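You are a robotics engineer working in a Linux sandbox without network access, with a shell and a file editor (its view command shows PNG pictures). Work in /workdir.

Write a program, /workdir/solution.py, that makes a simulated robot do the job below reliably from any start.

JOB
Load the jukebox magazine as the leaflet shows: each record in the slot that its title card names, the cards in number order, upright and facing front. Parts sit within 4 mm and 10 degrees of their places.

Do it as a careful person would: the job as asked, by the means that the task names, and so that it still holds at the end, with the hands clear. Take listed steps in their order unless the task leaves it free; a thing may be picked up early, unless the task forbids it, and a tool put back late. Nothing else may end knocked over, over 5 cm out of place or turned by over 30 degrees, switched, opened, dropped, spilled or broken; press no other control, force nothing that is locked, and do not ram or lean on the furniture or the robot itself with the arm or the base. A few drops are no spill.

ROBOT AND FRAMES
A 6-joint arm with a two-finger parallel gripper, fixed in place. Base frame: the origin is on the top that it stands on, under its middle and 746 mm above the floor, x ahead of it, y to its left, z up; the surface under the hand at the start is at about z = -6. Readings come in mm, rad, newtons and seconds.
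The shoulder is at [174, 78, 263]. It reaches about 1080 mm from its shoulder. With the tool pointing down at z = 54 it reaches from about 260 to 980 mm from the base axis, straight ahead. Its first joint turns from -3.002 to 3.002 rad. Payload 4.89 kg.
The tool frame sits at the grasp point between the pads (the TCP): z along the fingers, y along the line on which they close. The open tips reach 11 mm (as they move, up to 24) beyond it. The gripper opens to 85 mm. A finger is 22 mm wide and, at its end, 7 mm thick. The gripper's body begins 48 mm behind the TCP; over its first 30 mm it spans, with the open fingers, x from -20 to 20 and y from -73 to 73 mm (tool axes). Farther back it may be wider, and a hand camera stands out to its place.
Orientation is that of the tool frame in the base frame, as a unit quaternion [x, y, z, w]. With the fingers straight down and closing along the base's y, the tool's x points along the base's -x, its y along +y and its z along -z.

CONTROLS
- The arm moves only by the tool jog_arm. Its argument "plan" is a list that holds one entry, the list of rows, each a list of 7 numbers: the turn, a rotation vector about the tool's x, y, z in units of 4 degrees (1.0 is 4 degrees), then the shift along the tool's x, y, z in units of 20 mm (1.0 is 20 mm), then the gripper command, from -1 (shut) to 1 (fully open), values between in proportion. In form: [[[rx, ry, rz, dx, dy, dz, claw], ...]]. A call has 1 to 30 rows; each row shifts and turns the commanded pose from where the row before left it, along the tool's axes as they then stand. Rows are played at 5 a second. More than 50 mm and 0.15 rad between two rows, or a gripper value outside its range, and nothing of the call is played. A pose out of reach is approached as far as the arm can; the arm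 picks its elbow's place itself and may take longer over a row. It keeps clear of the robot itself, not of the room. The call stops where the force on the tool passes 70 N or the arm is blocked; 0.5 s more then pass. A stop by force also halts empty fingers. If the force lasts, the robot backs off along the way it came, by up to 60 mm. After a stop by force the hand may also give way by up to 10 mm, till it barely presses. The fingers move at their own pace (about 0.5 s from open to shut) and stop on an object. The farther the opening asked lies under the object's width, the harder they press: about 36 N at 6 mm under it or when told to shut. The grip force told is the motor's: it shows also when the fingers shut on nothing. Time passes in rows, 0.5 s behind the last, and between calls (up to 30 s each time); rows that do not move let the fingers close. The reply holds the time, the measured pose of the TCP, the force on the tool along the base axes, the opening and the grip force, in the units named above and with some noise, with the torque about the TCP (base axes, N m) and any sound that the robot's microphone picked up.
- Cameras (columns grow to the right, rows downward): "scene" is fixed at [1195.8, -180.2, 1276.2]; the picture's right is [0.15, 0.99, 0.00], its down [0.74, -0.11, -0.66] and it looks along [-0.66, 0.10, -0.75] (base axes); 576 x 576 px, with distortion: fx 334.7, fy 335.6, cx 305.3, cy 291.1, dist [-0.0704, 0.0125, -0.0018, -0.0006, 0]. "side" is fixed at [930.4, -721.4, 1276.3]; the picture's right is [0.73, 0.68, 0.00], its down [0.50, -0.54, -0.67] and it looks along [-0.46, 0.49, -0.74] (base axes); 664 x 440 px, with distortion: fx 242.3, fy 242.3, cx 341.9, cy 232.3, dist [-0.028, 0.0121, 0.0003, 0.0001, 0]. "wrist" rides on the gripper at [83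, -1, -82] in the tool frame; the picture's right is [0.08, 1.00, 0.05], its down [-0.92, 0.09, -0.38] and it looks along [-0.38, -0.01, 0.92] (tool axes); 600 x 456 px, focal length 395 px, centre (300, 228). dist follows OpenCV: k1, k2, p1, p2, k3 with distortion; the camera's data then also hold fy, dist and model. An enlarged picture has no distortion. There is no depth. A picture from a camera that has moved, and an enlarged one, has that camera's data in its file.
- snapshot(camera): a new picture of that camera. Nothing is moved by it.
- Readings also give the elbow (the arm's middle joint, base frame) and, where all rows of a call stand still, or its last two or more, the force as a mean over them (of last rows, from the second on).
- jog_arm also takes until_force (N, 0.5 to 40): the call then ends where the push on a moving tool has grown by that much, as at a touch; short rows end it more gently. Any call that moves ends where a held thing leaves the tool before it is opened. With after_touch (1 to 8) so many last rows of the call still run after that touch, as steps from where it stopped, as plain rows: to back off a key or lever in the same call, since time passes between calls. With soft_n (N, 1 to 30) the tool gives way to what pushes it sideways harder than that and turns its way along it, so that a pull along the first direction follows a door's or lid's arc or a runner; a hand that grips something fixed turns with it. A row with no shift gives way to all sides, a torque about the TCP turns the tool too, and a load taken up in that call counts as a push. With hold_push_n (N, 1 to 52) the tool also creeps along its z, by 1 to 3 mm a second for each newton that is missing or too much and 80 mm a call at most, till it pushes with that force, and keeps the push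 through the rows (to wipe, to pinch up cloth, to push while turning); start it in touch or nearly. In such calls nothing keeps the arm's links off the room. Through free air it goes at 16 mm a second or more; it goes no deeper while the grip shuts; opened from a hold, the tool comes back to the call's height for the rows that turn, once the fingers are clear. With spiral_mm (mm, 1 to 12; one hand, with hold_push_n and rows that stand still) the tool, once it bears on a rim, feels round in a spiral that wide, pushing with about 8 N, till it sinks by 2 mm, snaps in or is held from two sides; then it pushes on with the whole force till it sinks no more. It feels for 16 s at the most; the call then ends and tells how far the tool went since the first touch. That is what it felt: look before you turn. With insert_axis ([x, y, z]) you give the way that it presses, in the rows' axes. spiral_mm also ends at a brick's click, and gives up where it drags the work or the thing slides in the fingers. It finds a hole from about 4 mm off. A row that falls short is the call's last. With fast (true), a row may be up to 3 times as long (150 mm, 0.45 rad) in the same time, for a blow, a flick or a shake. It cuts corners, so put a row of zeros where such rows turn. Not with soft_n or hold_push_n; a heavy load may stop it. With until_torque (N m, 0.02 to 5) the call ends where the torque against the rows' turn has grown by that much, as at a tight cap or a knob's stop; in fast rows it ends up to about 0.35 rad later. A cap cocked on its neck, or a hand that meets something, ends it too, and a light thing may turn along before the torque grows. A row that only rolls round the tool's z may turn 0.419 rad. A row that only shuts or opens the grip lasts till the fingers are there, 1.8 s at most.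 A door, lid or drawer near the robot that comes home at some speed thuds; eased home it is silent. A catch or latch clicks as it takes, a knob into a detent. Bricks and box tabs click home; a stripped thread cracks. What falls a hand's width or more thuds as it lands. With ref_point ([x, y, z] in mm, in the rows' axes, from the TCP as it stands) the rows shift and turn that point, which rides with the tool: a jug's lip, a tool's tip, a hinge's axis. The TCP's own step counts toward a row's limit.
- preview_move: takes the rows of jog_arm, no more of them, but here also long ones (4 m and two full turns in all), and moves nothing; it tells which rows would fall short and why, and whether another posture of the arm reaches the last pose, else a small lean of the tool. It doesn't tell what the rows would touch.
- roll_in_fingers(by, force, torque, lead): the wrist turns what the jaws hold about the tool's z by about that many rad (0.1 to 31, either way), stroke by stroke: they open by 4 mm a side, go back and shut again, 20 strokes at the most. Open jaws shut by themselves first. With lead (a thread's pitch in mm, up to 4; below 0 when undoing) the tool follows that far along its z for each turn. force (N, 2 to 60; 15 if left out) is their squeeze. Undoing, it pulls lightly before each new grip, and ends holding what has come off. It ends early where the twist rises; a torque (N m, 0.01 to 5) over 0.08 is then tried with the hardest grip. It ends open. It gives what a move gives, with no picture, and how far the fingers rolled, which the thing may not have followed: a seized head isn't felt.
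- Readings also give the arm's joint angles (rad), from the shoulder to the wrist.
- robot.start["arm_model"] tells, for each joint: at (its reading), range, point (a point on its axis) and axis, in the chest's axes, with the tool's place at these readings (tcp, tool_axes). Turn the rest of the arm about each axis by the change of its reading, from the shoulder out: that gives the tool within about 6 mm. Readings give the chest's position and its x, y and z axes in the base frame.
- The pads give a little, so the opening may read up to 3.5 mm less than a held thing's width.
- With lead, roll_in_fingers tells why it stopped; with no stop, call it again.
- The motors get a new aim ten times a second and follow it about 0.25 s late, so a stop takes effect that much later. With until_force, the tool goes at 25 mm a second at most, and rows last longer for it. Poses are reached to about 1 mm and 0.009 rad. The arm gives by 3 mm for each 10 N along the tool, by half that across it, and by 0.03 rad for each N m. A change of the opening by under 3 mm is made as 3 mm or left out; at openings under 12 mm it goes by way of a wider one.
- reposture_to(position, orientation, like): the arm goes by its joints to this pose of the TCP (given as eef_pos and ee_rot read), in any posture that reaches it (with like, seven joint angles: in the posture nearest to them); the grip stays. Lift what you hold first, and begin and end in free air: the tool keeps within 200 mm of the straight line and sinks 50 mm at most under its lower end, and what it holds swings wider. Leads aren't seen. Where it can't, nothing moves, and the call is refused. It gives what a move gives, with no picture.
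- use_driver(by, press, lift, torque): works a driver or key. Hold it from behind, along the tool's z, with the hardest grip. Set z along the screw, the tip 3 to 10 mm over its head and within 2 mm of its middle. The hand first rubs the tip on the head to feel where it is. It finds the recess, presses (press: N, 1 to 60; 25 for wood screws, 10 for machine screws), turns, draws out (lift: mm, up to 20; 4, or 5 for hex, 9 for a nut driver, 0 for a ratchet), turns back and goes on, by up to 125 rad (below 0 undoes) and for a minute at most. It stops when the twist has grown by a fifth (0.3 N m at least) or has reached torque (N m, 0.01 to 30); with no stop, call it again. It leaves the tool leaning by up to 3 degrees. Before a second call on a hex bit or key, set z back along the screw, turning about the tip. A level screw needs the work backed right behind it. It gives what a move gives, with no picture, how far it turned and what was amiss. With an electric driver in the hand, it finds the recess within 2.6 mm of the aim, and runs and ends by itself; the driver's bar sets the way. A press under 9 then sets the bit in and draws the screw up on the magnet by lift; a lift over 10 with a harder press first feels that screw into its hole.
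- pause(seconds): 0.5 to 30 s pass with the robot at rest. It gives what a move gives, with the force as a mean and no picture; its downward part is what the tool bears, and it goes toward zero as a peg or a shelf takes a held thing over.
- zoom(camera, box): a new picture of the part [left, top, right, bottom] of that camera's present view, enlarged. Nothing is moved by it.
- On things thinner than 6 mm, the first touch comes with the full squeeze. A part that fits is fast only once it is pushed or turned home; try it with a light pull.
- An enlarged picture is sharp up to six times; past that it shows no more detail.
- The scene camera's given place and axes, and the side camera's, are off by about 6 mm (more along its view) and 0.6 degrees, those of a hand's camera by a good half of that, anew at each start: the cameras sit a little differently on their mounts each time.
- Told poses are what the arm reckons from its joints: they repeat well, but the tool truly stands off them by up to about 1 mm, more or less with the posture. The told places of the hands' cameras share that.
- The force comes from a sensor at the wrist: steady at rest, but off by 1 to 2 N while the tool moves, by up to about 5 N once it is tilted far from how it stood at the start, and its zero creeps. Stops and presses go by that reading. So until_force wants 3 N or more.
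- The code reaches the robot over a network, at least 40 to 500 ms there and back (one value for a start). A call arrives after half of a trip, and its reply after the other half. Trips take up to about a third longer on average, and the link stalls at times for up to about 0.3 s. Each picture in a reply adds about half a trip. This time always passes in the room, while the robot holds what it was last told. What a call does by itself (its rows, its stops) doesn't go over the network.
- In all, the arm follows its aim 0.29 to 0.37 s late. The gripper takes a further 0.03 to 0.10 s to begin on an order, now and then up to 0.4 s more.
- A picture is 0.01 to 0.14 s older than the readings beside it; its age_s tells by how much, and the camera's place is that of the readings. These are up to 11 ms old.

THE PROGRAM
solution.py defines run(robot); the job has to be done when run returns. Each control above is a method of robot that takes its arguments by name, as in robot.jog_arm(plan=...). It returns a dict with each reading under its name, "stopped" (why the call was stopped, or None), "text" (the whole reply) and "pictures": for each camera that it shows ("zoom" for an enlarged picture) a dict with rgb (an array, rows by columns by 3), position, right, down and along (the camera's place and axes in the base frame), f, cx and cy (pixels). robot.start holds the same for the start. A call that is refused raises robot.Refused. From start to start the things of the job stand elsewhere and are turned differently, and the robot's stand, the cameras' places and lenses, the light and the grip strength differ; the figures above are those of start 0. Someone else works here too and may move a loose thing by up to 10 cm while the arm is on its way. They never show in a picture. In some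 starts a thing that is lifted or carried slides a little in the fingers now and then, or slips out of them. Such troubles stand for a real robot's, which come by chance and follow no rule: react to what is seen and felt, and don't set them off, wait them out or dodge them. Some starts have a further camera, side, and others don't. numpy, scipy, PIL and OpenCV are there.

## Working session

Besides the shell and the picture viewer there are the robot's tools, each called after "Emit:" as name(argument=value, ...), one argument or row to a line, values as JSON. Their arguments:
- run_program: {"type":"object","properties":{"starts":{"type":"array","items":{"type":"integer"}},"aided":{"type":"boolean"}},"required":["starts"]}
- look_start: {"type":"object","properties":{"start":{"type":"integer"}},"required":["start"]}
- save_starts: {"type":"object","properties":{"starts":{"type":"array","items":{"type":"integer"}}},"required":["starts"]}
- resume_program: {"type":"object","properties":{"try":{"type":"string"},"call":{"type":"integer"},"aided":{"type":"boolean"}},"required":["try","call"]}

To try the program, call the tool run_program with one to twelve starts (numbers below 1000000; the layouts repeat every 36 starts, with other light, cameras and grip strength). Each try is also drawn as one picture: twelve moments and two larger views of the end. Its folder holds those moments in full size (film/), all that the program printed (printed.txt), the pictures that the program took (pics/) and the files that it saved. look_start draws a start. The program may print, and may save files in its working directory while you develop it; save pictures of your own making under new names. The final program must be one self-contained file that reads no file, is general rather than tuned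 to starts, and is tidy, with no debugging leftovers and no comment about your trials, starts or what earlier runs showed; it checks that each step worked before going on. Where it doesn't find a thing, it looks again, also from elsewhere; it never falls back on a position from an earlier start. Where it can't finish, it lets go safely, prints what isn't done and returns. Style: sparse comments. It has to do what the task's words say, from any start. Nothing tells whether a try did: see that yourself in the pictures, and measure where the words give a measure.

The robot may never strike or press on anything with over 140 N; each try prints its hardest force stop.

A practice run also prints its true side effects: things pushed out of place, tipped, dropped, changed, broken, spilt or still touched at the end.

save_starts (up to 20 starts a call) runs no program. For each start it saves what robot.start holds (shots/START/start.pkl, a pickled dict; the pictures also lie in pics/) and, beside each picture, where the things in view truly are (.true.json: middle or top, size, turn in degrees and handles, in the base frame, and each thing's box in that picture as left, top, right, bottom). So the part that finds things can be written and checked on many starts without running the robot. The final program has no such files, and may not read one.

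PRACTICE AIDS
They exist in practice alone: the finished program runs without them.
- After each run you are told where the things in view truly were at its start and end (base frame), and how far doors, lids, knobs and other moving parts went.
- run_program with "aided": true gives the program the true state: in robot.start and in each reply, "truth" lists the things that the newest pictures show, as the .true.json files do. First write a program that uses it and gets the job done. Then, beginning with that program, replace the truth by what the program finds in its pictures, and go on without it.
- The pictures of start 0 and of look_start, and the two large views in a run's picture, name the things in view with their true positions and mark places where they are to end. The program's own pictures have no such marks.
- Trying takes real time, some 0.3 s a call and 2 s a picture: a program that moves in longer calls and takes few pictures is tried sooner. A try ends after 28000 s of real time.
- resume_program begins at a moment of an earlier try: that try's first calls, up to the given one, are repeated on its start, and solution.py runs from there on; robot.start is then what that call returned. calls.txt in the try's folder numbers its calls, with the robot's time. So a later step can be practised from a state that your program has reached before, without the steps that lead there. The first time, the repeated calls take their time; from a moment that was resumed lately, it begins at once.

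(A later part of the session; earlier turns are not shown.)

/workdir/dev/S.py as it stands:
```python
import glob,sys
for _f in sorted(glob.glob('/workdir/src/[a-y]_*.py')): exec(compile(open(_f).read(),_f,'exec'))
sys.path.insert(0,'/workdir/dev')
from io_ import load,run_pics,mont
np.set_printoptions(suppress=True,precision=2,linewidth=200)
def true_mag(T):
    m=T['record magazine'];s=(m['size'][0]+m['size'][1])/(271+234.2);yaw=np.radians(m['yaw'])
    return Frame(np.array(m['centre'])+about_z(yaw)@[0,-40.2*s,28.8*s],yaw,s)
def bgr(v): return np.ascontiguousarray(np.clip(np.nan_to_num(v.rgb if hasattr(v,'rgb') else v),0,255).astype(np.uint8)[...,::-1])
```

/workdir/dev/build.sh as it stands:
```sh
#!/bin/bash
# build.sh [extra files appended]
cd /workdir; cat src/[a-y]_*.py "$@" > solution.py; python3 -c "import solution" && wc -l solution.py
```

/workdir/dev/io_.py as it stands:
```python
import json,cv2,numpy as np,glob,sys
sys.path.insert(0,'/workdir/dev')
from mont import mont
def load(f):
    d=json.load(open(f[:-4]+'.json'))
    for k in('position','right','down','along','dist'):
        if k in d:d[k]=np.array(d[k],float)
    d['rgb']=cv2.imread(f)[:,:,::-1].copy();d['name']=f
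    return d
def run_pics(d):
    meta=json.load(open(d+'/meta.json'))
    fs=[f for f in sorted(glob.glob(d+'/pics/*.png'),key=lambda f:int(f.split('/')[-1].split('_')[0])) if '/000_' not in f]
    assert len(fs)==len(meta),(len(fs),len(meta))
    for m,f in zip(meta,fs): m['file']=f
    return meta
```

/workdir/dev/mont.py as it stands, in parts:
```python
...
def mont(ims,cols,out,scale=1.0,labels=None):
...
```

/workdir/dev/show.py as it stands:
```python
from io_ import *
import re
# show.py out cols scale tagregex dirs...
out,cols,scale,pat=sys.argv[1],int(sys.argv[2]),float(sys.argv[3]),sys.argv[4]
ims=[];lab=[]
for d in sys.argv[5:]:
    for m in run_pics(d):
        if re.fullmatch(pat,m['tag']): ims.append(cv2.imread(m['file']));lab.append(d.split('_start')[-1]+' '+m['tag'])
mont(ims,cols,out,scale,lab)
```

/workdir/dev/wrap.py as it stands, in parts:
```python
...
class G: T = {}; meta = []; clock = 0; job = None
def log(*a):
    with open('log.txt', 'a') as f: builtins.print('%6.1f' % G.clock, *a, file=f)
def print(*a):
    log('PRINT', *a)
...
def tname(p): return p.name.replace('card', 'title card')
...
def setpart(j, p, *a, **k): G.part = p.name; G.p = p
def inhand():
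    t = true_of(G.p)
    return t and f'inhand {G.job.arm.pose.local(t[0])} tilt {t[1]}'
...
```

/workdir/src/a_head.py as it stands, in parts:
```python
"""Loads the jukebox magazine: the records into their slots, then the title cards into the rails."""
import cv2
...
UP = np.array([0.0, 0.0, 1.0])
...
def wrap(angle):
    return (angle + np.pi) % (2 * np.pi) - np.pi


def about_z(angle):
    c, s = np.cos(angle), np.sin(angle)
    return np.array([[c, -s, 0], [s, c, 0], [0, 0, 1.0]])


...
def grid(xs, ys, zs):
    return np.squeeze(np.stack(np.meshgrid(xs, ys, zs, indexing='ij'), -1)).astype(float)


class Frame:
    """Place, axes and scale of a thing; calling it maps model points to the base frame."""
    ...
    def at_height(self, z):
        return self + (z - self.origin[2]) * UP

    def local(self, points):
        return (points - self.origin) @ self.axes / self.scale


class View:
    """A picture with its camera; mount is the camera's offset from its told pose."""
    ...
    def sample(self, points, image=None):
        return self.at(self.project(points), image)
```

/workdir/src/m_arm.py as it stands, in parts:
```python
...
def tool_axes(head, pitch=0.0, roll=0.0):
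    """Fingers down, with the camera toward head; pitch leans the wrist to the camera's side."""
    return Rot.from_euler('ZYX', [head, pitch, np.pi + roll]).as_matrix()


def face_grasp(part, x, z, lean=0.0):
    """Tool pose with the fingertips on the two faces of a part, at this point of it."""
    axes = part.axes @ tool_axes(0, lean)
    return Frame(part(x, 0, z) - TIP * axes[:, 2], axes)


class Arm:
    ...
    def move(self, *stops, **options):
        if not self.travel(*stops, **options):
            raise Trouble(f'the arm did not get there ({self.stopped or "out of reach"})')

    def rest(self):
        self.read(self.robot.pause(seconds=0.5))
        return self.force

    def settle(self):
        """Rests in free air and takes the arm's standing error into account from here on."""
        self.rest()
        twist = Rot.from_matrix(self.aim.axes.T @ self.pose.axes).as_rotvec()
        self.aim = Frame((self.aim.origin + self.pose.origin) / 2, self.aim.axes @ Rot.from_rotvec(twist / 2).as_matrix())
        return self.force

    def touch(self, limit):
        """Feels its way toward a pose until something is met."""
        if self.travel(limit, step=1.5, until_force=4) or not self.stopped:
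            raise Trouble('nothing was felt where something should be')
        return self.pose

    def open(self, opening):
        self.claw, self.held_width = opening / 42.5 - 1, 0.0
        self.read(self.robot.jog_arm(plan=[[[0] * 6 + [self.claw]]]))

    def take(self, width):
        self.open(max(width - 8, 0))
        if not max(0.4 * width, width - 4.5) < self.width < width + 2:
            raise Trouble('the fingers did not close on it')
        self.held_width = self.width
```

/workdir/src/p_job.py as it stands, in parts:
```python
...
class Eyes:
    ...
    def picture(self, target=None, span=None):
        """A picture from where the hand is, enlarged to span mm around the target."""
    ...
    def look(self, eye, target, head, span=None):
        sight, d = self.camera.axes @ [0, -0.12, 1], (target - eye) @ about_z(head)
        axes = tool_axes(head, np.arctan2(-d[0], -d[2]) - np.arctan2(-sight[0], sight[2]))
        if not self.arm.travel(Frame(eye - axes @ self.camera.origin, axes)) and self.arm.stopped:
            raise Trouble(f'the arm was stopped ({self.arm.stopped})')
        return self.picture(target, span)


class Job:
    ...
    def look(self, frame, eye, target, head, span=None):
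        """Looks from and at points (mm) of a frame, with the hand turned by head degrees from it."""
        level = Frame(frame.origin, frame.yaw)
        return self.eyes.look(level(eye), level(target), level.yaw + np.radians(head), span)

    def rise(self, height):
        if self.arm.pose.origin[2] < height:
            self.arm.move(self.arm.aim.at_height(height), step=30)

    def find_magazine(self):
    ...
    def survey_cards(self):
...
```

```bash
cd /workdir; grep -v -E 'found|refit (meas|find)' runs/011_start5/log.txt | cut -c1-150 | awk 'NR<22 || NR>42'; for s in 8 21; do echo == $s; grep -E 'calib|PRINT|LOST|hand at|STOP|CRASH|NOT|held|CHECK.*card|MOVED|SOUND' runs/011_start$s/log.txt | cut -c1-150; done
```

```text
   7.7 guess 0.71 [599.1 -86.7  55. ]
  13.6 guess 0.90 [ 603.  -101.6   55. ]
  48.9 calib [-0.3  0.4 -0.4] s 0.977 [-0.8  2.4 -4.9] [ 0.2 -0.4  0.1] rms 0.07 table -2.3 [-2.0, 60.0]
  69.6 LOAD red record
  80.5   took 2.0 inhand [-0.6  0.4 74.7] tilt 90
  87.9   refit load_record 9 [ 0.  -0.2] -0.01
 101.0   lowered True [-0.5  0.1 -1.5] inhand [-0.4 -0.4 74.9] tilt 90
 109.8   refit check_record 8 [0.2 0.2] 0.00
 109.8 CHECK red record True sup 0.89 [-0. -2.  1.] [ 0.1 -0.   0.2] true [-1.2 -0.6  0.2] tilt 90 yaw -90
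 109.8 LOAD yellow record
 120.6   took 2.0 inhand [ 0.6  0.2 73.7] tilt 90
 128.0   refit load_record 9 [-0.1 -0.3] 0.00
 141.2   lowered True [-0.4  1.  -2.1] inhand [ 0.6 -0.3 73.8] tilt 90
 150.1   refit check_record 10 [-0.1  0.3] -0.01
 150.1 CHECK yellow record True sup 0.97 [ 0.   0.3 -1. ] [-0.1  0.  -0. ] true [0.7 0.3 0.2] tilt 90 yaw -90
 150.1 LOAD green record
 162.4   took 2.0 inhand [ 1.8 -0.1 75. ] tilt 90
 169.8   refit load_record 10 [ 0.1 -0.2] -0.00
 182.8   lowered True [-0.6  0.8  0.2] inhand [ 1.7 -0.2 74.8] tilt 90
 191.6   refit check_record 10 [-0.   0.1] -0.00
 191.6 CHECK green record False sup 0.89 [-0.  -3.4  2.8] [0.2 0.  0.2] true [-1.6 -0.5  0.2] tilt 91 yaw -90
 335.7   refit load_card 5 [0.4 0.2] -0.00
 335.7   held [-0.4  1.8] inhand [-4.   1.  25.7] tilt 0 want [-3.9  0.  26.6]
 343.7   press [ 0.3 -0.9 10.5] [-1.1 -1.5  4.1]
 348.8   press [-0.6 -0.8 10.6] [ 0.4 -0.8  2.6]
 354.0   press [ 0.1 -1.4  8.1] [-0.1 -0.7 -0.1]
 360.0   press [-0.9 -1.7  3.1] [ 0.   0.1 -0.5]
 360.0   lowered False [-0.9 -1.7  3.1] inhand [-4.4  0.6 25.5] tilt 0
 360.0 PRINT not seated
 370.2   refit check_card 9 [-0.1  0. ] 0.00
 370.2 CHECK red card True sup 0.86 [-1.1  1.   0. ] [-5.9 -0.1  0.1] true [-1.1  1.2  0.8] tilt 5 yaw -0
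 370.2 LOAD yellow card
 381.1   took 3.2 inhand [11.3  0.  26.3] tilt 0
 387.1   refit load_card 9 [0.  0.1] -0.00
 392.0   refit load_card 6 [-0.1 -0.1] 0.01
 392.0   held [-0. -0.] inhand [11.5  0.3 25.7] tilt 0 want [11.7  0.  26.6]
 399.2   lowered True [-0.1 -0.1  0.2] inhand [11.4  0.6 25.6] tilt 0
 409.2   refit check_card 10 [ 0.1 -0.2] 0.00
 409.2 CHECK yellow card True sup 0.96 [-0.8  0.9  0. ] [-4.7 -0.3 -0.1] true [-0.8  1.1  0.8] tilt 4 yaw -0
 409.2 LOAD green card
 420.1   took 3.2 inhand [ 4.1 -0.1 26.2] tilt 0
 425.9   refit load_card 9 [ 0.1 -0. ] 0.01
 430.8   refit load_card 4 [-0.2  0.3] 0.00
 430.8   held [-0.8 -0. ] inhand [ 4.2 -0.5 26.1] tilt 0 want [ 3.9  0.  26.6]
 437.7   lowered True [-0.7  0.1  0.1] inhand [ 4.4  0.2 25.5] tilt 0
 447.8   refit check_card 10 [0.1 0.2] -0.00
 447.8 CHECK green card True sup 0.96 [ 0.3  0.7 -0. ] [-3.6 -0.2 -0.2] true [0.2 0.2 0.8] tilt 3 yaw -0
 447.8 LOAD blue card
 458.9   took 3.2 inhand [-3.5 -0.1 26.7] tilt 0
 465.8   refit load_card 9 [-0.1 -0.4] -0.00
 470.9   refit load_card 5 [0.1 0.1] 0.00
 470.9   held [-0.8  1.2] inhand [-4.   0.4 26.5] tilt 0 want [-3.9  0.  26.6]
 479.9   press [-0.  -0.2 10.9] [ 1.3 -2.5  4.6]
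 485.1   press [-0.1 -0.6  8.9] [-1.6 -1.7  0.7]
 490.3   press [-0.3 -0.9  8. ] [-0.3  0.   0.4]
 490.3   lowered False [-0.3 -0.9  8. ] inhand [-3.5  0.7 26.1] tilt 0
 490.3 PRINT not seated
 500.0   refit check_card 9 [0.  0.1] -0.01
 500.0 CHECK blue card True sup 0.94 [ 0.4 -0.4 -0. ] [-0.8 -0.2 -0. ] true [ 0.9 -0.   0.1] tilt 0 yaw -0
 500.0 LOAD orange card
 510.9   took 3.2 inhand [12.7 -0.  25.7] tilt 1
 517.3   refit load_card 9 [-0.4 -0.2] -0.00
 522.2   refit load_card 7 [ 0.1 -0. ] 0.01
 522.2   held [-0.   0.2] inhand [11.8  0.6 25.6] tilt 0 want [11.7 -0.  26.6]
 530.7   lowered True [-0.6 -0.  -0.2] inhand [11.9 -0.1 25.9] tilt 0
 540.8   refit check_card 10 [0.1 0.3] -0.00
 540.8 CHECK orange card True sup 0.94 [-0.6 -0.1 -0. ] [-1.2 -0.2 -0.1] true [-1.   0.5  0.1] tilt 1 yaw -0
 540.8 LOAD purple card
 551.8   took 3.2 inhand [ 3.3 -0.4 26. ] tilt 0
 557.2   refit load_card 9 [-0.  -0.2] -0.01
 562.1   refit load_card 5 [-0.  -0.2] 0.00
 562.1   held [-1.6  0.1] inhand [ 3.1 -0.7 25.7] tilt 0 want [ 3.9  0.  26.6]
 571.1   press [-0.4 -0.2  7.9] [-0.7 -0.2  0. ]
 575.4   lowered True [-1.3  0.  -0.2] inhand [ 3.5 -0.2 25.9] tilt 0
 585.8   refit check_card 10 [-0.1  0.2] -0.01
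 585.8 CHECK purple card True sup 0.98 [-0.8  0.7 -0. ] [-3.7 -0.3 -0.2] true [-1.5  1.1  0.1] tilt 3 yaw -0
 585.8 FINAL red record True true [-0.5  0.1  0.2] tilt 90 yaw -90
 585.8 FINAL yellow record True true [-2.9 -0.6  0.2] tilt 92 yaw -90
 585.8 FINAL green record False true [-0.9  0.3  0.2] tilt 90 yaw -90
 585.8 FINAL blue record False true [-1.9 -0.4  0.2] tilt 91 yaw -90
 585.8 FINAL orange record True true [-0.7 -0.3  0.2] tilt 90 yaw -90
 585.8 FINAL purple record True true [-0.9 -0.2  0.2] tilt 90 yaw -90
 585.8 FINAL red card True true [-1.1  1.1  0.8] tilt 5 yaw -0
 585.8 FINAL yellow card True true [-0.8 -0.4  0.8] tilt 0 yaw -0
 585.8 FINAL green card True true [0.2 0.3 0.8] tilt 0 yaw -0
 585.8 FINAL blue card True true [ 0.9 -0.   0.1] tilt 0 yaw -0
 585.8 FINAL orange card True true [-0.2 -0.2  0.1] tilt 0 yaw -0
 585.8 FINAL purple card True true [-1.5  1.1  0.1] tilt 3 yaw -0
== 8
  61.6 calib [ 1.2 -0.2 -1.2] s 0.928 [-0.3  1.8  5. ] [0.3 0.1 0.2] rms 0.12 table -6.5 [-6.0, 53.0]
 378.9   held [-0.6  0.7] inhand [-3.9  0.9 24.9] tilt 0 want [-3.7 -0.  25.6]
 410.9 PRINT not seated
 421.1 CHECK red card True sup 0.86 [-0.3 -0.9 -0. ] [ 2.7 -0.1 -0.1] true [ 0.1 -1.6 -0.3] tilt 3 yaw -0
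 445.3   held [-0.4 -0.7] inhand [10.5 -0.1 25.3] tilt 0 want [11.1  0.  25.6]
 463.2 CHECK yellow card True sup 0.96 [-0.2  0.9 -0. ] [-3.2 -0.3 -0.3] true [ 0.6  0.4 -0.3] tilt 3 yaw -0
 478.3 STOP load_card/move/travel stopped in row 5: the held thing left the tool; the commanded pose is now the measured one
 478.3 PRINT green card it slipped out of the fingers
 478.3   hand at [248.2 -33.8  60.7]
 491.6 LOST green card at [243.9  39.7 -44.4] home[-10.6 -10.7 -10.3] tilt 117 yaw 12
 498.3 PRINT blue card the arm did not get there (out of reach)
 498.3   hand at [351.  122.3  80.2]
 511.1 LOST blue card at [346.5 121.6 -33.7] home[-1.1  0.5  0.8] tilt 0 yaw 8
 536.0   held [ 0.4 -0.7] inhand [11.9  0.  24.2] tilt 0 want [11.1  0.  25.6]
 555.3 CHECK orange card True sup 0.95 [ 0.   0.7 -0. ] [-3.1 -0.4 -0.2] true [ 0.1  0.8 -0. ] tilt 3 yaw -0
 579.5   held [-1.6 -0.9] inhand [ 2.8 -0.7 25.7] tilt 0 want [ 3.7  0.  25.6]
 598.4 CHECK purple card True sup 1.00 [ 0.2  1.2 -0. ] [-5.6 -0.3 -0.2] true [ 1.1  0.8 -0. ] tilt 5 yaw -0
== 21
  45.1 calib [-0.7 -0.5  0.8] s 1.058 [ 5.7 -0.5 -0.9] [ 0.3 -0.7  0.3] rms 0.12 table -7.6 [-9.0, 59.0]
 325.4   held [-1.8  2.7] inhand [-4.1  0.8 29. ] tilt 0 want [-4.2  0.  28.1]
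 353.1 PRINT not seated
 362.3 CHECK red card False sup 0.56 [-1.  -0.3  0. ] [-11.4   0.2   0.1] true [ 0.5 -3.   0.1] tilt 11 yaw 0
 383.7   held [-0.2  1. ] inhand [13.8 -0.9 29.3] tilt 0 want [12.7 -0.  28.1]
 400.5 CHECK yellow card True sup 0.95 [-1.  -1.2 -0. ] [ 1.8 -0.3 -0. ] true [-0.1 -1.   0.1] tilt 3 yaw 0
 421.6   held [-0.4  0.9] inhand [ 4.6 -1.6 29.2] tilt 0 want [ 4.2  0.  28.1]
 448.8 PRINT not seated
 458.2 CHECK green card False sup 0.48 [ 0.6  1.4 -0. ] [ 4.1  0.3 -0.7] true [3.2 0.1 5.7] tilt 9 yaw -1
 482.7   held [-1.2  2.3] inhand [-4.1  0.8 29.4] tilt 0 want [-4.2 -0.  28.1]
 511.9 PRINT not seated
 521.4 CHECK blue card False sup 0.59 [ 2.2 -2.6 -0. ] [-5.3  0.1 -0. ] true [  2.1  15.8 -11. ] tilt 123 yaw 0
 544.3   held [-0.6  0.4] inhand [13.  -0.3 29.6] tilt 0 want [12.7  0.  28.1]
 562.7 CHECK orange card True sup 0.82 [ 0.1  0.1 -0. ] [ 1.8  0.1 -0.6] true [0.  0.6 0.4] tilt 3 yaw 0
 584.1   held [-2.2  0.5] inhand [ 4.2 -2.8 29.4] tilt 0 want [ 4.2 -0.  28.1]
 592.4 PRINT not seated
 602.4 CHECK purple card True sup 0.95 [ 0.1  1.1 -0. ] [-5.7 -0.3 -0.2] true [0.8 1.  0.4] tilt 5 yaw 0
```

```bash
cd /workdir/dev && cat >> S.py <<'EOF'
def mview(m): return View(load(m['file']),np.array(m['mount']))
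def mmag(m): return Frame(m['mag'][:3],m['mag'][3],m['mag'][4])
def mtool(m): return Frame(m['pos'],np.array(m['axes']))
def dots(im,P,col=(255,255,0),r=12):
    for p in np.reshape(P,(-1,2)):
        if np.isfinite(p).all() and abs(p).max()<5000: cv2.circle(im,tuple(np.round(p*16).astype(int)),r,col,-1,cv2.LINE_AA,4)
    return im
EOF
cat > t5.py <<'EOF'
from S import *
ims=[]
for d in ['011_start5','011_start21','011_start8']:
    ms=[m for m in run_pics('/workdir/runs/'+d) if m['tag']=='load_card']
    for i,m in enumerate(ms):
        T=mtool(m);M=mmag(m)
        if abs(M.local(T.origin)[0])<130 and M.local(T.origin)[1]>-80:
            v=mview(m)
            im=bgr(v.sample(T(grid(np.arange(75,-5,-.2),np.arange(-22,22,.2),46))))
            im[::8,110]=(255,255,0)
            ims.append(im)
mont(ims,6,'m1.png',1)
EOF
python3 t5.py
```

```text
(no output)
```

View /workdir/dev/m1.png

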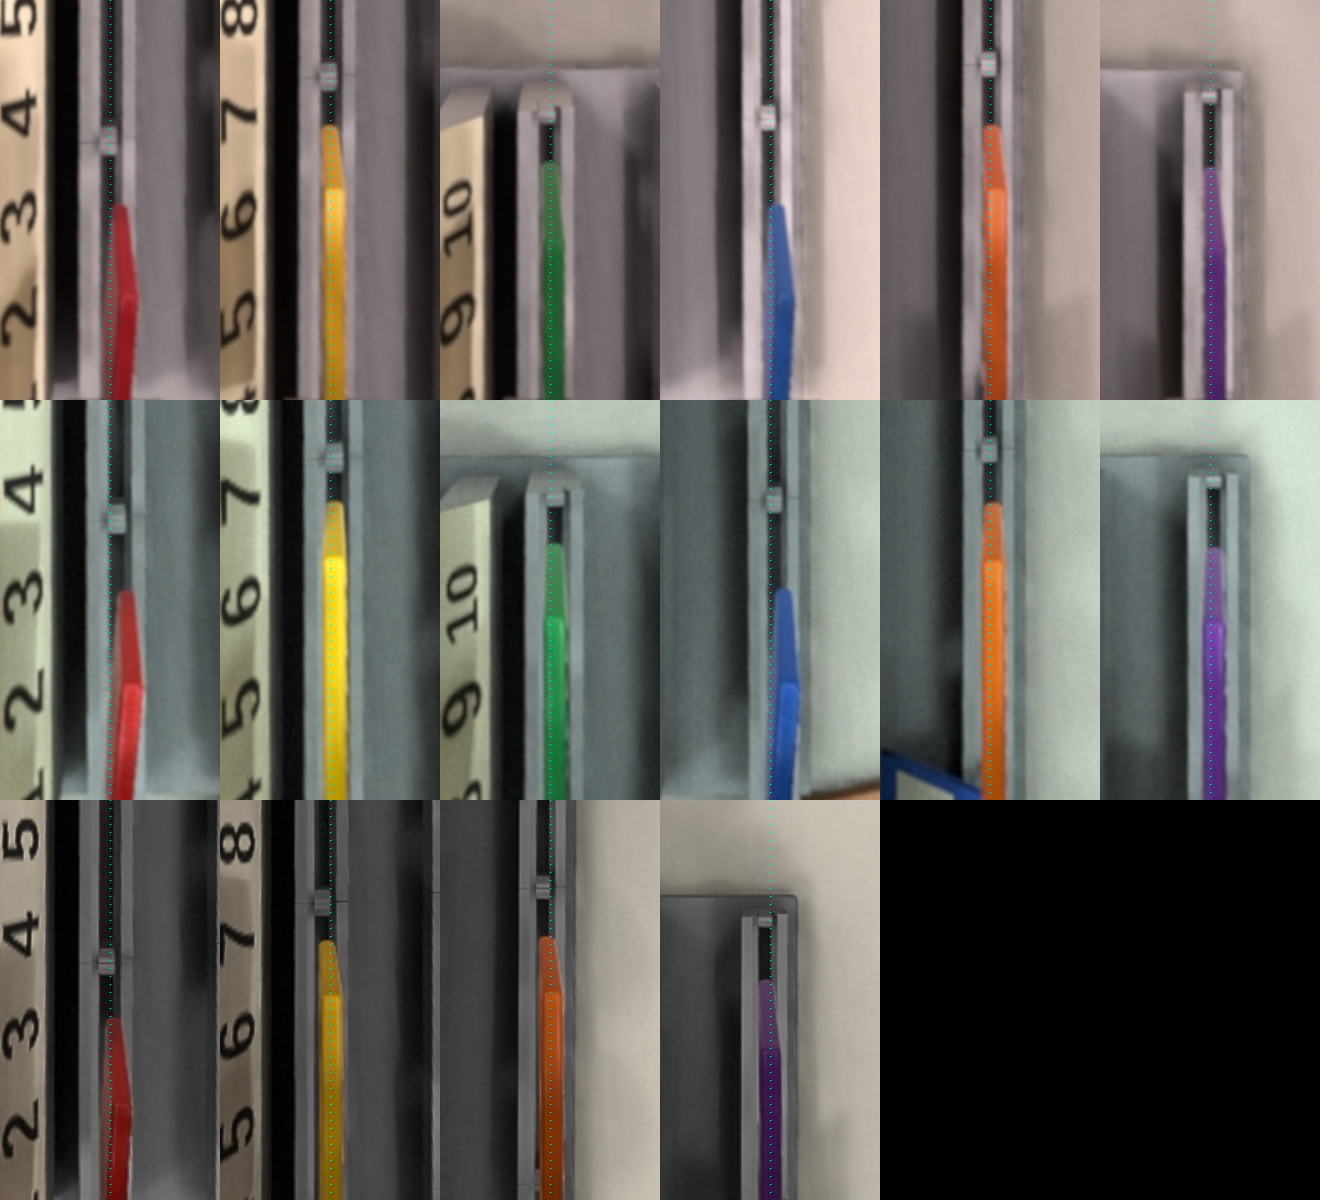

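```bash
cd /workdir/dev && cat > t5.py <<'EOF'
from S import *
for d in ['011_start5','011_start21','011_start8']:
    ms=[m for m in run_pics('/workdir/runs/'+d) if m['tag']=='load_card']
    print(d,[(m['part'][:3],round(np.degrees(wrap(np.radians(m['truth'][m['part'].replace('card','title card')]['yaw'])-mtool(m).yaw)),1)) for m in ms])
for d in ['009_start3','009_start13','009_start34']:
    ms=[m for m in run_pics('/workdir/runs/'+d) if m['tag'].endswith('title card') and m['tag'][:2] in('sh','fr','ho')]
    print(d,[(m['tag'].split()[1][:3],round(np.degrees(wrap(np.radians(m['truth'][m['tag'].split(' ',1)[1]]['yaw'])-mtool(m).yaw)),1)) for m in ms])
EOF
python3 t5.py | sed 's/np.float64//g; s/[(),'"'"']//g'
```

```text
011_start5 [red -0.2 red -0.1 red -0.2 yel 0.0 yel 0.6 yel 0.7 gre -0.2 gre -0.2 gre -0.2 blu -0.6 blu -0.0 blu 0.0 ora -0.6 ora -0.2 ora -0.2 pur -0.5 pur -0.0 pur -0.2]
011_start21 [red 0.6 red 0.5 red 0.4 yel 0.6 yel 0.5 yel 0.4 gre 0.3 gre 0.4 gre 0.3 blu 0.2 blu 0.5 blu 0.4 ora 0.3 ora 0.3 ora 0.3 pur 0.6 pur 0.4 pur 0.4]
011_start8 [red -0.3 red -0.1 red -0.2 yel -0.3 yel 0.0 yel -0.1 gre -0.2 ora -0.6 ora -0.3 ora -0.3 pur -0.2 pur 0.1 pur -0.1]
009_start3 [red 0.3 red -0.0 red -0.0 yel -0.1 yel -0.0 yel -0.0 gre 0.2 gre -0.0 gre -0.0 blu 0.1 blu -0.1 blu -0.0 ora -0.1 ora 0.8 ora 0.1 pur -0.1 pur 0.1 pur -0.0]
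009_start13 [red 0.1 red 0.1 red -0.0 yel 0.1 yel -0.0 yel -0.1 gre -0.2 gre 0.1 gre 0.1 blu -0.0 blu -0.0 blu -0.2 ora 0.2 ora -0.0 ora -0.1 pur 0.1 pur 0.4 pur -0.1]
009_start34 [red -0.2 red -0.0 red -0.0 yel 0.0 yel -0.0 yel -0.2 gre 0.2 gre 0.2 gre -0.2 blu 0.3 blu -0.1 blu -0.1 ora -0.1 ora 0.3 ora 0.2 pur 0.0 pur -0.3 pur -0.3]
```

```bash
cd /workdir/dev && cat > t5.py <<'EOF'
from S import *
ims=[]
for d in ['011_start21']:
    ms=[m for m in run_pics('/workdir/runs/'+d) if m['tag']=='load_card']
    for m in ms[:12]:
        v=mview(m);T=mtool(m)
        print(m['part'][:3],T.local(v.told),Rot.from_matrix(T.axes.T@v.told_axes).as_rotvec(degrees=True),load(m['file'])['age_s'])
        ims.append(bgr(v)[130:380,240:360])
mont(ims,6,'m1.png',2)
EOF
python3 t5.py
```

```text
red [ 78.5   -3.98 -79.68] [-16.14 -16.38  85.45] 0.05
red [ 78.25  -4.36 -79.71] [-16.04 -16.47  85.39] 0.019
red [ 78.48  -4.24 -79.9 ] [-16.05 -16.33  85.44] 0.026
yel [ 78.35  -4.4  -80.03] [-16.03 -16.38  85.36] 0.027
yel [ 78.33  -4.24 -79.95] [-16.03 -16.34  85.4 ] 0.036
yel [ 78.35  -4.29 -80.17] [-16.   -16.31  85.38] 0.027
gre [ 78.09  -4.07 -80.05] [-16.   -16.33  85.39] 0.024
gre [ 78.24  -4.24 -79.95] [-16.03 -16.31  85.38] 0.034
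gre [ 78.31  -4.16 -79.85] [-15.98 -16.34  85.42] 0.031
blu [ 78.27  -4.31 -79.65] [-16.01 -16.41  85.43] 0.049
blu [ 78.6   -4.23 -80.03] [-16.1  -16.31  85.38] 0.037
blu [ 78.39  -4.25 -79.74] [-15.99 -16.3   85.42] 0.023
```

View /workdir/dev/m1.png

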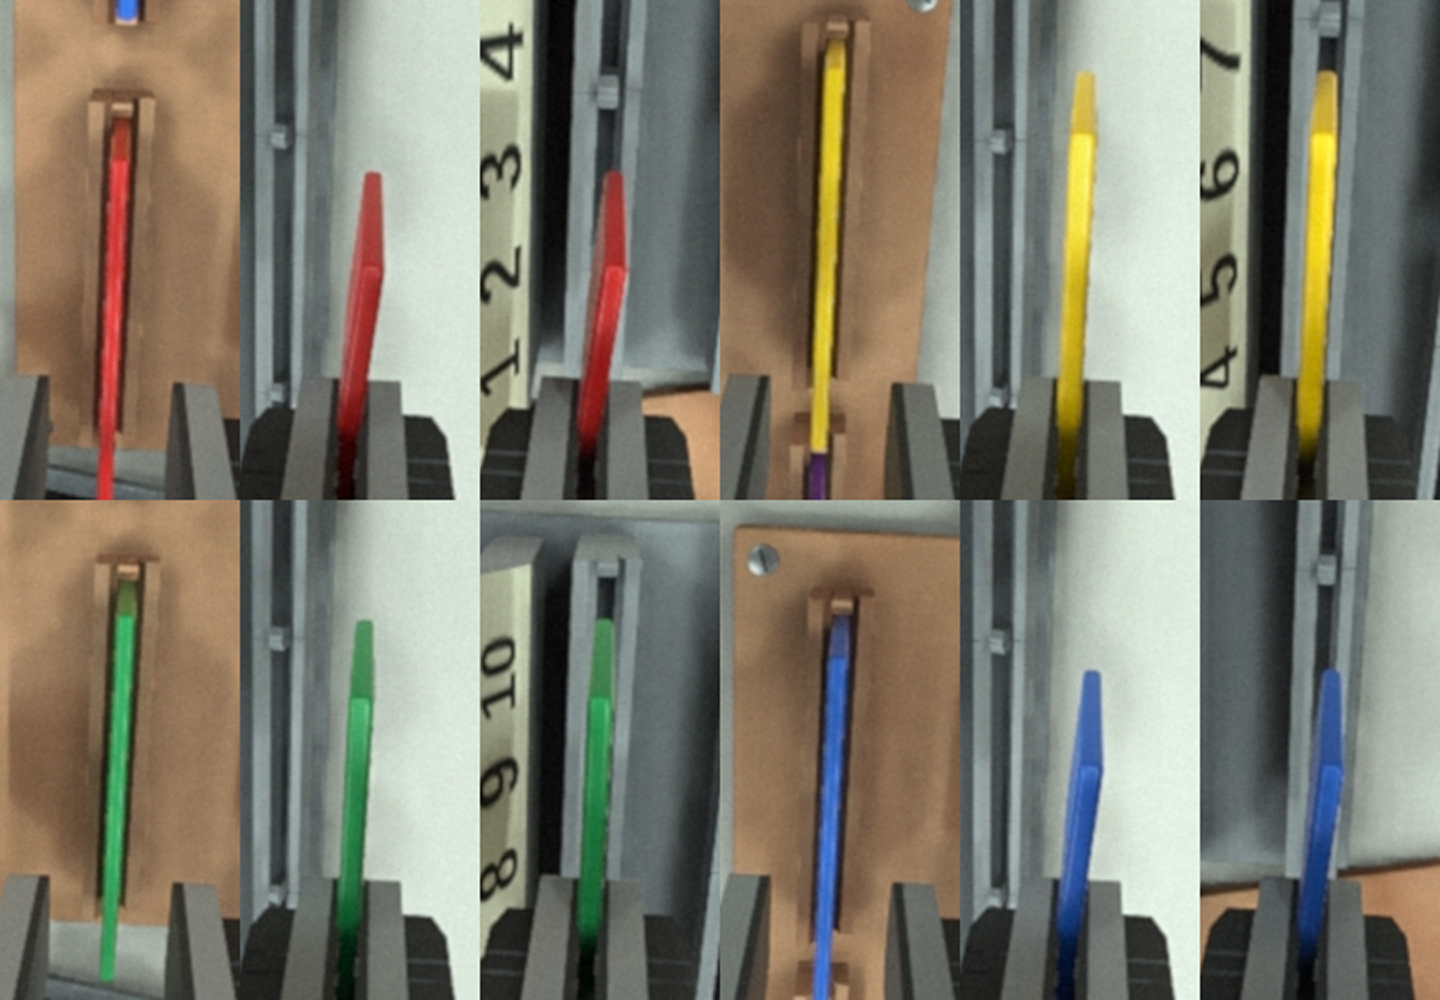

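```bash
cd /workdir/dev && cat > t5.py <<'EOF'
from S import *
ims=[]
for d in ['009_start3','009_start13']:
    ms=[m for m in run_pics('/workdir/runs/'+d) if m['tag'] in [a+' '+b+' title card' for a in('shut','front') for b in('red','blue','green')]]
    for m in ms:
        v=View(load(m['file']),np.zeros(6));T=mtool(m)
        ims.append(bgr(v.sample(T(grid(np.arange(60,-60,-.2),np.arange(-11,11,.2),8)))))
        t=m['truth'][m['tag'].split(' ',1)[1]];print(m['tag'],t['size'],t['yaw'],t['tilt'])
mont(ims,12,'m1.png',1)
EOF
python3 t5.py
```

```text
shut red title card [86.0, 3.0, 41.0] 85.0 0
front red title card [86.0, 3.0, 41.0] 80.0 0
shut green title card [86.0, 3.0, 41.0] 85.0 0
front green title card [86.0, 3.0, 41.0] 80.0 0
shut blue title card [86.0, 3.0, 41.0] 85.0 0
front blue title card [86.0, 3.0, 41.0] 80.0 0
shut red title card [75.0, 3.0, 36.0] 89.0 0
front red title card [75.0, 3.0, 36.0] 101.0 0
shut green title card [75.0, 3.0, 36.0] 89.0 0
front green title card [75.0, 3.0, 36.0] 101.0 0
shut blue title card [75.0, 3.0, 36.0] 89.0 0
front blue title card [75.0, 3.0, 36.0] 101.0 1
```

View /workdir/dev/m1.png

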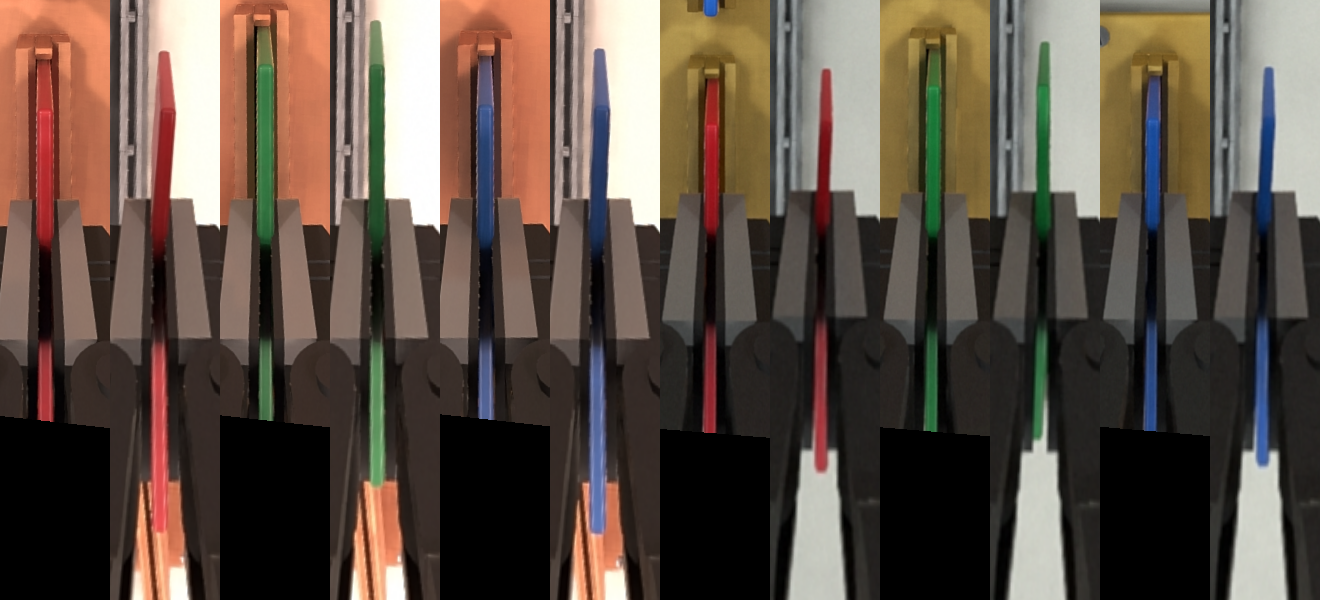

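```bash
cd /workdir && for s in 21 8; do awk '/LOAD red card/{p=1} p' runs/011_start$s/log.txt | grep -E 'LOAD|press|lowered' | cut -c8-75; done; grep -h 'lowered.*tilt 9' runs/011_start*/log.txt | awk '{print $0}' | cut -c22-42 | tr '\n' ' '; python3 dev/show.py dev/m1.png 2 1 'lost' runs/011_start8
```

```text
LOAD red card
  press [-0.5  0.2 13.5] [-0.9  0.6  4.3]
  press [-0.5  0.  12.9] [-0.5 -2.2  3.8]
  press [-1.5  0.  13.3] [0.8 0.7 4.4]
  press [-0.   0.2 12.9] [-0.4 -2.8  4. ]
  press [-0.5 -1.  12.6] [ 0.1 -1.7  4. ]
  lowered False [ 0.6 -0.7 17.6] inhand [-4.4  0.3 29.5] tilt 0
LOAD yellow card
  lowered True [-0.6 -0.3  1. ] inhand [13.5 -0.9 29.9] tilt 0
LOAD green card
  press [-0.2 -0.3 13.4] [0.7 0.6 4.4]
  press [-0.1  0.3 13.3] [0.6 0.3 4.7]
  press [ 1.6  1.2 13.1] [ 0.6 -0.5  4.6]
  press [ 3.2  0.1 13.7] [0.3 0.5 5. ]
  press [ 2.5  1.5 13.5] [0.6 0.2 4.6]
  lowered False [ 3.6  1.9 18.5] inhand [ 4.6 -2.1 29.4] tilt 0
LOAD blue card
  press [-1.1 -1.3  6.1] [0.  0.6 4. ]
  press [ 0.2  0.5 11.8] [-0.4 -2.8  3.6]
  press [-0.1  0.6 12.7] [0.4 0.5 4.6]
  press [ 0.7  0.2 11.9] [-0.3 -2.5  3.9]
  press [ 0.2  0.1 12.1] [ 0.  -2.   3.8]
  lowered False [-0.2 -0.8 17. ] inhand [-4.  -0.  28.6] tilt 0
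LOAD orange card
  lowered True [-0.  -0.1  1. ] inhand [12.8 -0.1 29.5] tilt 0
LOAD purple card
  press [-0.5 -0.6 13.2] [ 0.3 -0.1  4.5]
  lowered False [-0.5 -0.6 13.2] inhand [ 4.  -2.4 29.8] tilt 1
LOAD red card
  press [-1.1 -0.6  9.6] [ 1.9 -3.   3. ]
  press [ 0.5 -0.5  9.7] [ 1.2 -4.5  2.8]
  press [ 0.3 -1.4  7.6] [-0.3 -0.8 -0.9]
  press [ 0.4 -3.2  7.8] [-2.6 -1.2 -0.1]
  press [-0.3 -2.   3. ] [ 0.3  0.2 -0.9]
  lowered False [-0.3 -2.   3. ] inhand [-3.7 -0.  24.8] tilt 0
LOAD yellow card
  lowered True [ 0.1 -0.2  0.6] inhand [10.9  0.3 25.4] tilt 0
LOAD green card
LOAD blue card
LOAD orange card
  lowered True [ 0.3 -0.2 -0.3] inhand [11.1  0.3 24.3] tilt 0
LOAD purple card
  lowered True [-0.6 -0.3  0.3] inhand [ 2.5  0.3 24.9] tilt 0
 [-0.3  0.6 -0.4] inh  [-0.1  0.3 -1.3] inh  [-0.1  0.5 -0.7] inh  [-0.4  0.1  0.6] inh  [ 0.   0.6 -1.4] inh  [ 0.2  0.6 -0. ] inh  [-0.5  0.1 -1.5] inh  [-0.4  1.  -2.1] inh  [-0.6  0.8  0.2] inh  [0.2 0.4 1. ] inhand  [-0.3  0.3  0.7] inh  [-0.7  0.   0.3] inh  [-0.   0.7 -0.4] inh  [-0.3  0.   0.2] inh  [-0.1 -0.4 -0.7] inh  [-0.1 -0.1  1.1] inh  [-1.5  2.  31.8] inh  [-0.1  0.5  8.2] inh 
```

View /workdir/dev/m1.png

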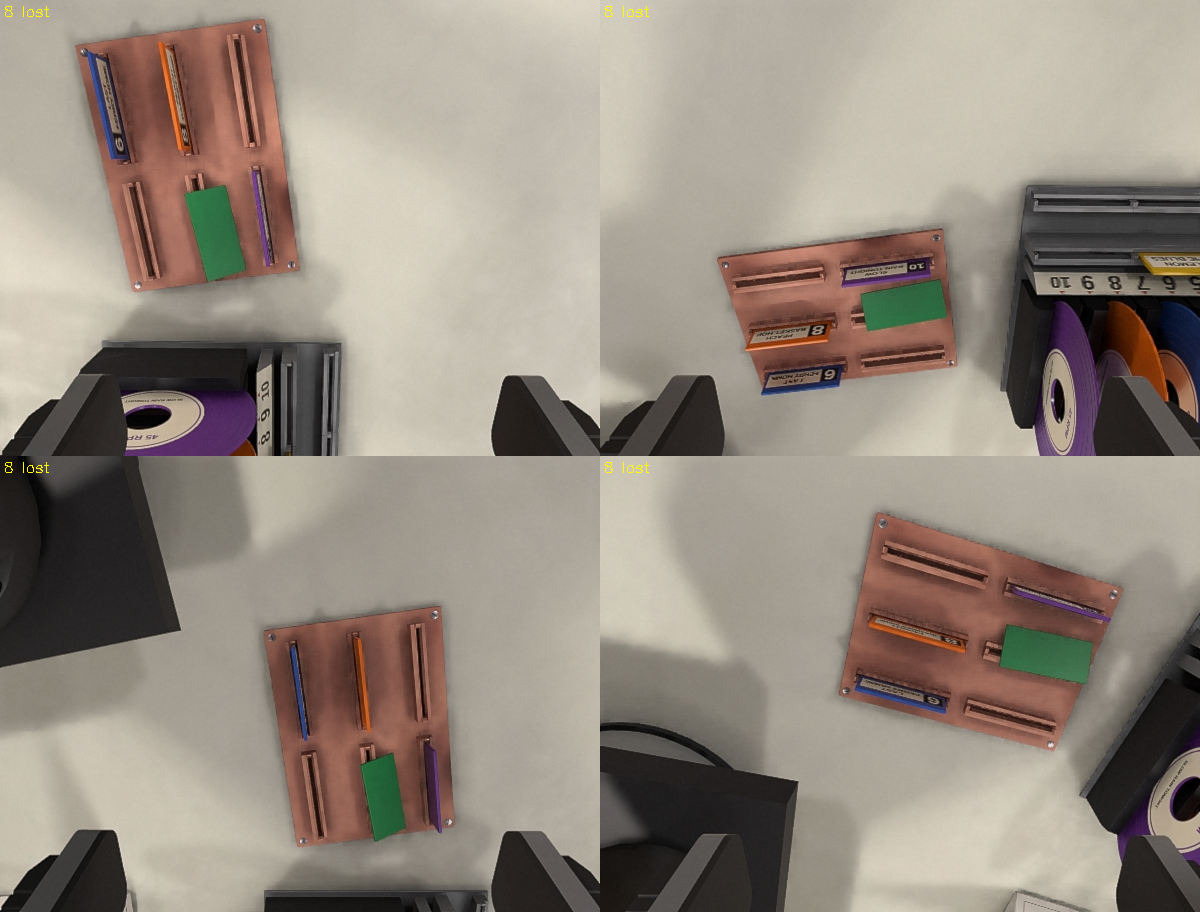

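```bash
cd /workdir && grep -B3 -A3 '31.8\]' runs/011_start8/log.txt | cut -c1-140; cat > dev/expA.py <<'EOF'

def reach(w): return np.sqrt(57 ** 2 - (w / 2 - 5) ** 2) - 33
def _run(robot):
    j = Job(robot); a = j.arm
    j.find_magazine(); j.survey_cards()
    M = j.magazine; s = M.scale
    offs = [0, 13.3, -13.3, -20, 27, 2] if s > 1 else [0, 13.3, -13.3, -10, -2, 17]
    spots = []
    for k, (card, off) in enumerate(zip(j.cards, offs)):
        setpart(j, card)
        g = face_grasp(card.frame, off, 19 - 16 / s, 0.07 if k == 0 else 0)
        a.open(20); a.move(g.at_height(170), g + 25 * UP); a.move(g, step=6); a.take(3)
        a.move(g + 24 * UP, step=8)
        stand = Frame(M(150 - 110 * (k % 3), -140 - 85 * (k // 3), 0), M.yaw, s).at_height(j.table + 19 * s)
        put = face_grasp(stand, off, 19 - 16 / s)
        a.move(g.at_height(140), put.at_height(140))
        j.eyes.picture(); log('off', off, inhand(), G.T[tname(card)]['size'])
        tilted = Frame(stand.origin + 2 * UP, stand.axes @ Rot.from_rotvec([0.5 * (-1) ** k, 0, 0]).as_matrix(), s)
        a.move(face_grasp(tilted, off, 19 - 16 / s), step=15); a.open(40); a.move(a.aim.at_height(170), step=15)
    a.open(85)
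    for eye, head in (((40, -300, 300), -90), ((180, -180, 300), 0)): j.look(M, eye, (40, -180, -60), head, 260)
    for k in (0, 3, 1):
        card = j.cards[k]; setpart(j, card)
        t = G.T[tname(card)]; log(t)
        h = M.yaw + wrap(2 * (np.radians(t['yaw']) - M.yaw)) / 2
        p0 = (-0.87, -0.87, 0, -0.7)[k]
        ax = tool_axes(h, p0); w = 38 * s
        corner = np.r_[t['centre'][:2], j.table] + about_z(h) @ [-28 * s, 0, 0]
        g = Frame(corner - ax @ [-11, 0, reach(w + 12)], ax)
        try:
            a.open(w + 12); a.move(g + 200 * UP, g + 12 * UP, step=30); free = a.settle(); a.touch(g + -8 * UP)
            log('touch', a.pose.origin - g.origin, a.rest() - free)
            a.open(w - (2.5 if k == 0 else 8)); log('closed', a.width, w, a.rest() - free, G.T[tname(card)])
            a.move(a.aim + 10 * UP, step=3); a.move(a.aim + 70 * UP, step=15); j.eyes.picture(); log('lifted', a.width, inhand(), G.T[tname(card)])
            ax2 = tool_axes(h, p0 + np.pi / 2)
            put = Frame(corner + 68 * s * UP - ax2 @ [-11, 0, reach(w)], ax2)
            a.move(put + 25 * UP, step=15); j.eyes.picture(); log('turned', a.width, inhand(), G.T[tname(card)])
            a.touch(put + -10 * UP); log('down', a.pose.origin - put.origin, inhand(), G.T[tname(card)])
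            a.open(w + 14); a.move(a.aim + -40 * ax2[:, 2], step=10); j.eyes.picture(); log('free', G.T[tname(card)])
            robot.pause(seconds=4); j.eyes.picture(); log('later', G.T[tname(card)])
        except Trouble as e: log('TROUBLE', e)
        j.rise(230)
EOF
dev/build.sh dev/wrap.py dev/expA.py
```

```text
 288.3   press [-0.1  1.4 32.5] [-0.8  1.4  4.2]
 293.7   press [-1.6  1.3 32.3] [-0.3  1.2  3.8]
 299.2   press [-0.5  2.4 32.2] [-0.6  1.3  4.2]
 302.3   lowered True [-1.5  2.  31.8] inhand [ 12.4  -0.1 101.3] tilt 90
 311.7   refit check_record 10 [-0.1 -0.5] 0.07
 311.7 CHECK orange record True sup 1.00 [-0.  -0.  -0.2] [-0.   0.   0.1] true [-0.4 -0.1 -0.5] tilt 90 yaw -90
 311.7 LOAD purple record
946 solution.py
```

Emit:
run_program(
  starts=[21,5],
  aided=true,
)

```text
start 21: the program ran to its end; ended at 268 s after 152 calls; force stops 0; side effects: jm card3 on the floor; jm card1 is still touched; picture: runs/012_start21/film.png
truly, at the start (base frame, mm): red record middle [768.0, -393.0, 98.0], turned 130.0 degrees; red title card middle [456.0, -15.0, 20.0], turned 130.0 degrees; yellow record middle [885.0, -336.0, 98.0], turned 130.0 degrees; yellow title card middle [475.0, 144.0, 20.0], turned 130.0 degrees; green record middle [688.0, -431.0, 98.0], turned 130.0 degrees; green title card middle [501.0, 23.0, 20.0], turned 130.0 degrees; blue record middle [807.0, -374.0, 98.0], turned 130.0 degrees; blue title card middle [386.0, 70.0, 20.0], turned 130.0 degrees; orange record middle [728.0, -412.0, 98.0], turned 130.0 degrees; orange title card middle [431.0, 107.0, 20.0], turned 130.0 degrees; purple record middle [846.0, -355.0, 98.0], turned 130.0 degrees; purple title card middle [545.0, 60.0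, 20.0], turned 130.0 degrees
truly, at the end (base frame, mm): red record middle [767.0, -394.0, 98.0], turned 130.0 degrees; red title card middle [694.0, -26.0, 6.0], turned 74.0 degrees; yellow record middle [882.0, -339.0, 98.0], turned 130.0 degrees; yellow title card middle [764.0, -78.0, 192.0], turned -132.0 degrees; green record middle [688.0, -431.0, 98.0], turned 130.0 degrees; green title card middle [821.0, -146.0, -7.0], turned 118.0 degrees; blue record middle [807.0, -374.0, 98.0], turned 130.0 degrees; blue title card middle [756.0, 289.0, -747.0], turned -151.0 degrees; orange record middle [728.0, -412.0, 98.0], turned 130.0 degrees; orange title card middle [846.0, -2.0, -7.0], turned 119.0 degrees; purple record middle [846.0, -355.0, 98.0], turned 130.0 degrees; purple title card middle [885.0, -113.0, -7.0], turned 117.0 degrees; record magazine middle [610.0, -174.0, 25.0], turned 118.0 degrees

start 5: the program ran to its end; ended at 281 s after 154 calls; force stops 0; side effects: jm card1 is still touched; picture: runs/012_start5/film.png
truly, at the start (base frame, mm): red record middle [744.0, -330.0, 97.0], turned 133.0 degrees; red title card middle [408.0, 33.0, 24.0], turned 133.0 degrees; yellow record middle [849.0, -271.0, 97.0], turned 133.0 degrees; yellow title card middle [417.0, 181.0, 24.0], turned 133.0 degrees; green record middle [673.0, -370.0, 97.0], turned 133.0 degrees; green title card middle [447.0, 70.0, 24.0], turned 133.0 degrees; blue record middle [779.0, -310.0, 97.0], turned 133.0 degrees; blue title card middle [339.0, 107.0, 24.0], turned 133.0 degrees; orange record middle [708.0, -350.0, 97.0], turned 133.0 degrees; orange title card middle [378.0, 144.0, 24.0], turned 133.0 degrees; purple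 record middle [814.0, -291.0, 97.0], turned 133.0 degrees; purple title card middle [486.0, 107.0, 24.0], turned 133.0 degrees
truly, at the end (base frame, mm): red record middle [744.0, -330.0, 97.0], turned 133.0 degrees; red title card middle [709.0, -39.0, 4.0], turned -106.0 degrees; yellow record middle [849.0, -271.0, 97.0], turned 133.0 degrees; yellow title card middle [688.0, 2.0, 193.0], turned 102.0 degrees; green record middle [673.0, -370.0, 97.0], turned 133.0 degrees; green title card middle [755.0, -48.0, 0.0], turned 133.0 degrees; blue record middle [779.0, -310.0, 97.0], turned 133.0 degrees; blue title card middle [546.0, 271.0, 0.0], turned 141.0 degrees; orange record middle [708.0, -350.0, 97.0], turned 133.0 degrees; orange title card middle [744.0, 84.0, 0.0], turned 131.0 degrees; purple record middle [814.0, -291.0, 97.0], turned 133.0 degrees; purple title card middle [807.0, 2.0, 0.0], turned 132.0 degrees; record magazine middle [574.0, -121.0, 29.0], turned 133.0 degrees; magazine leaflet middle [323.0, -222.0, 133.0], turned 135.0 degrees
```

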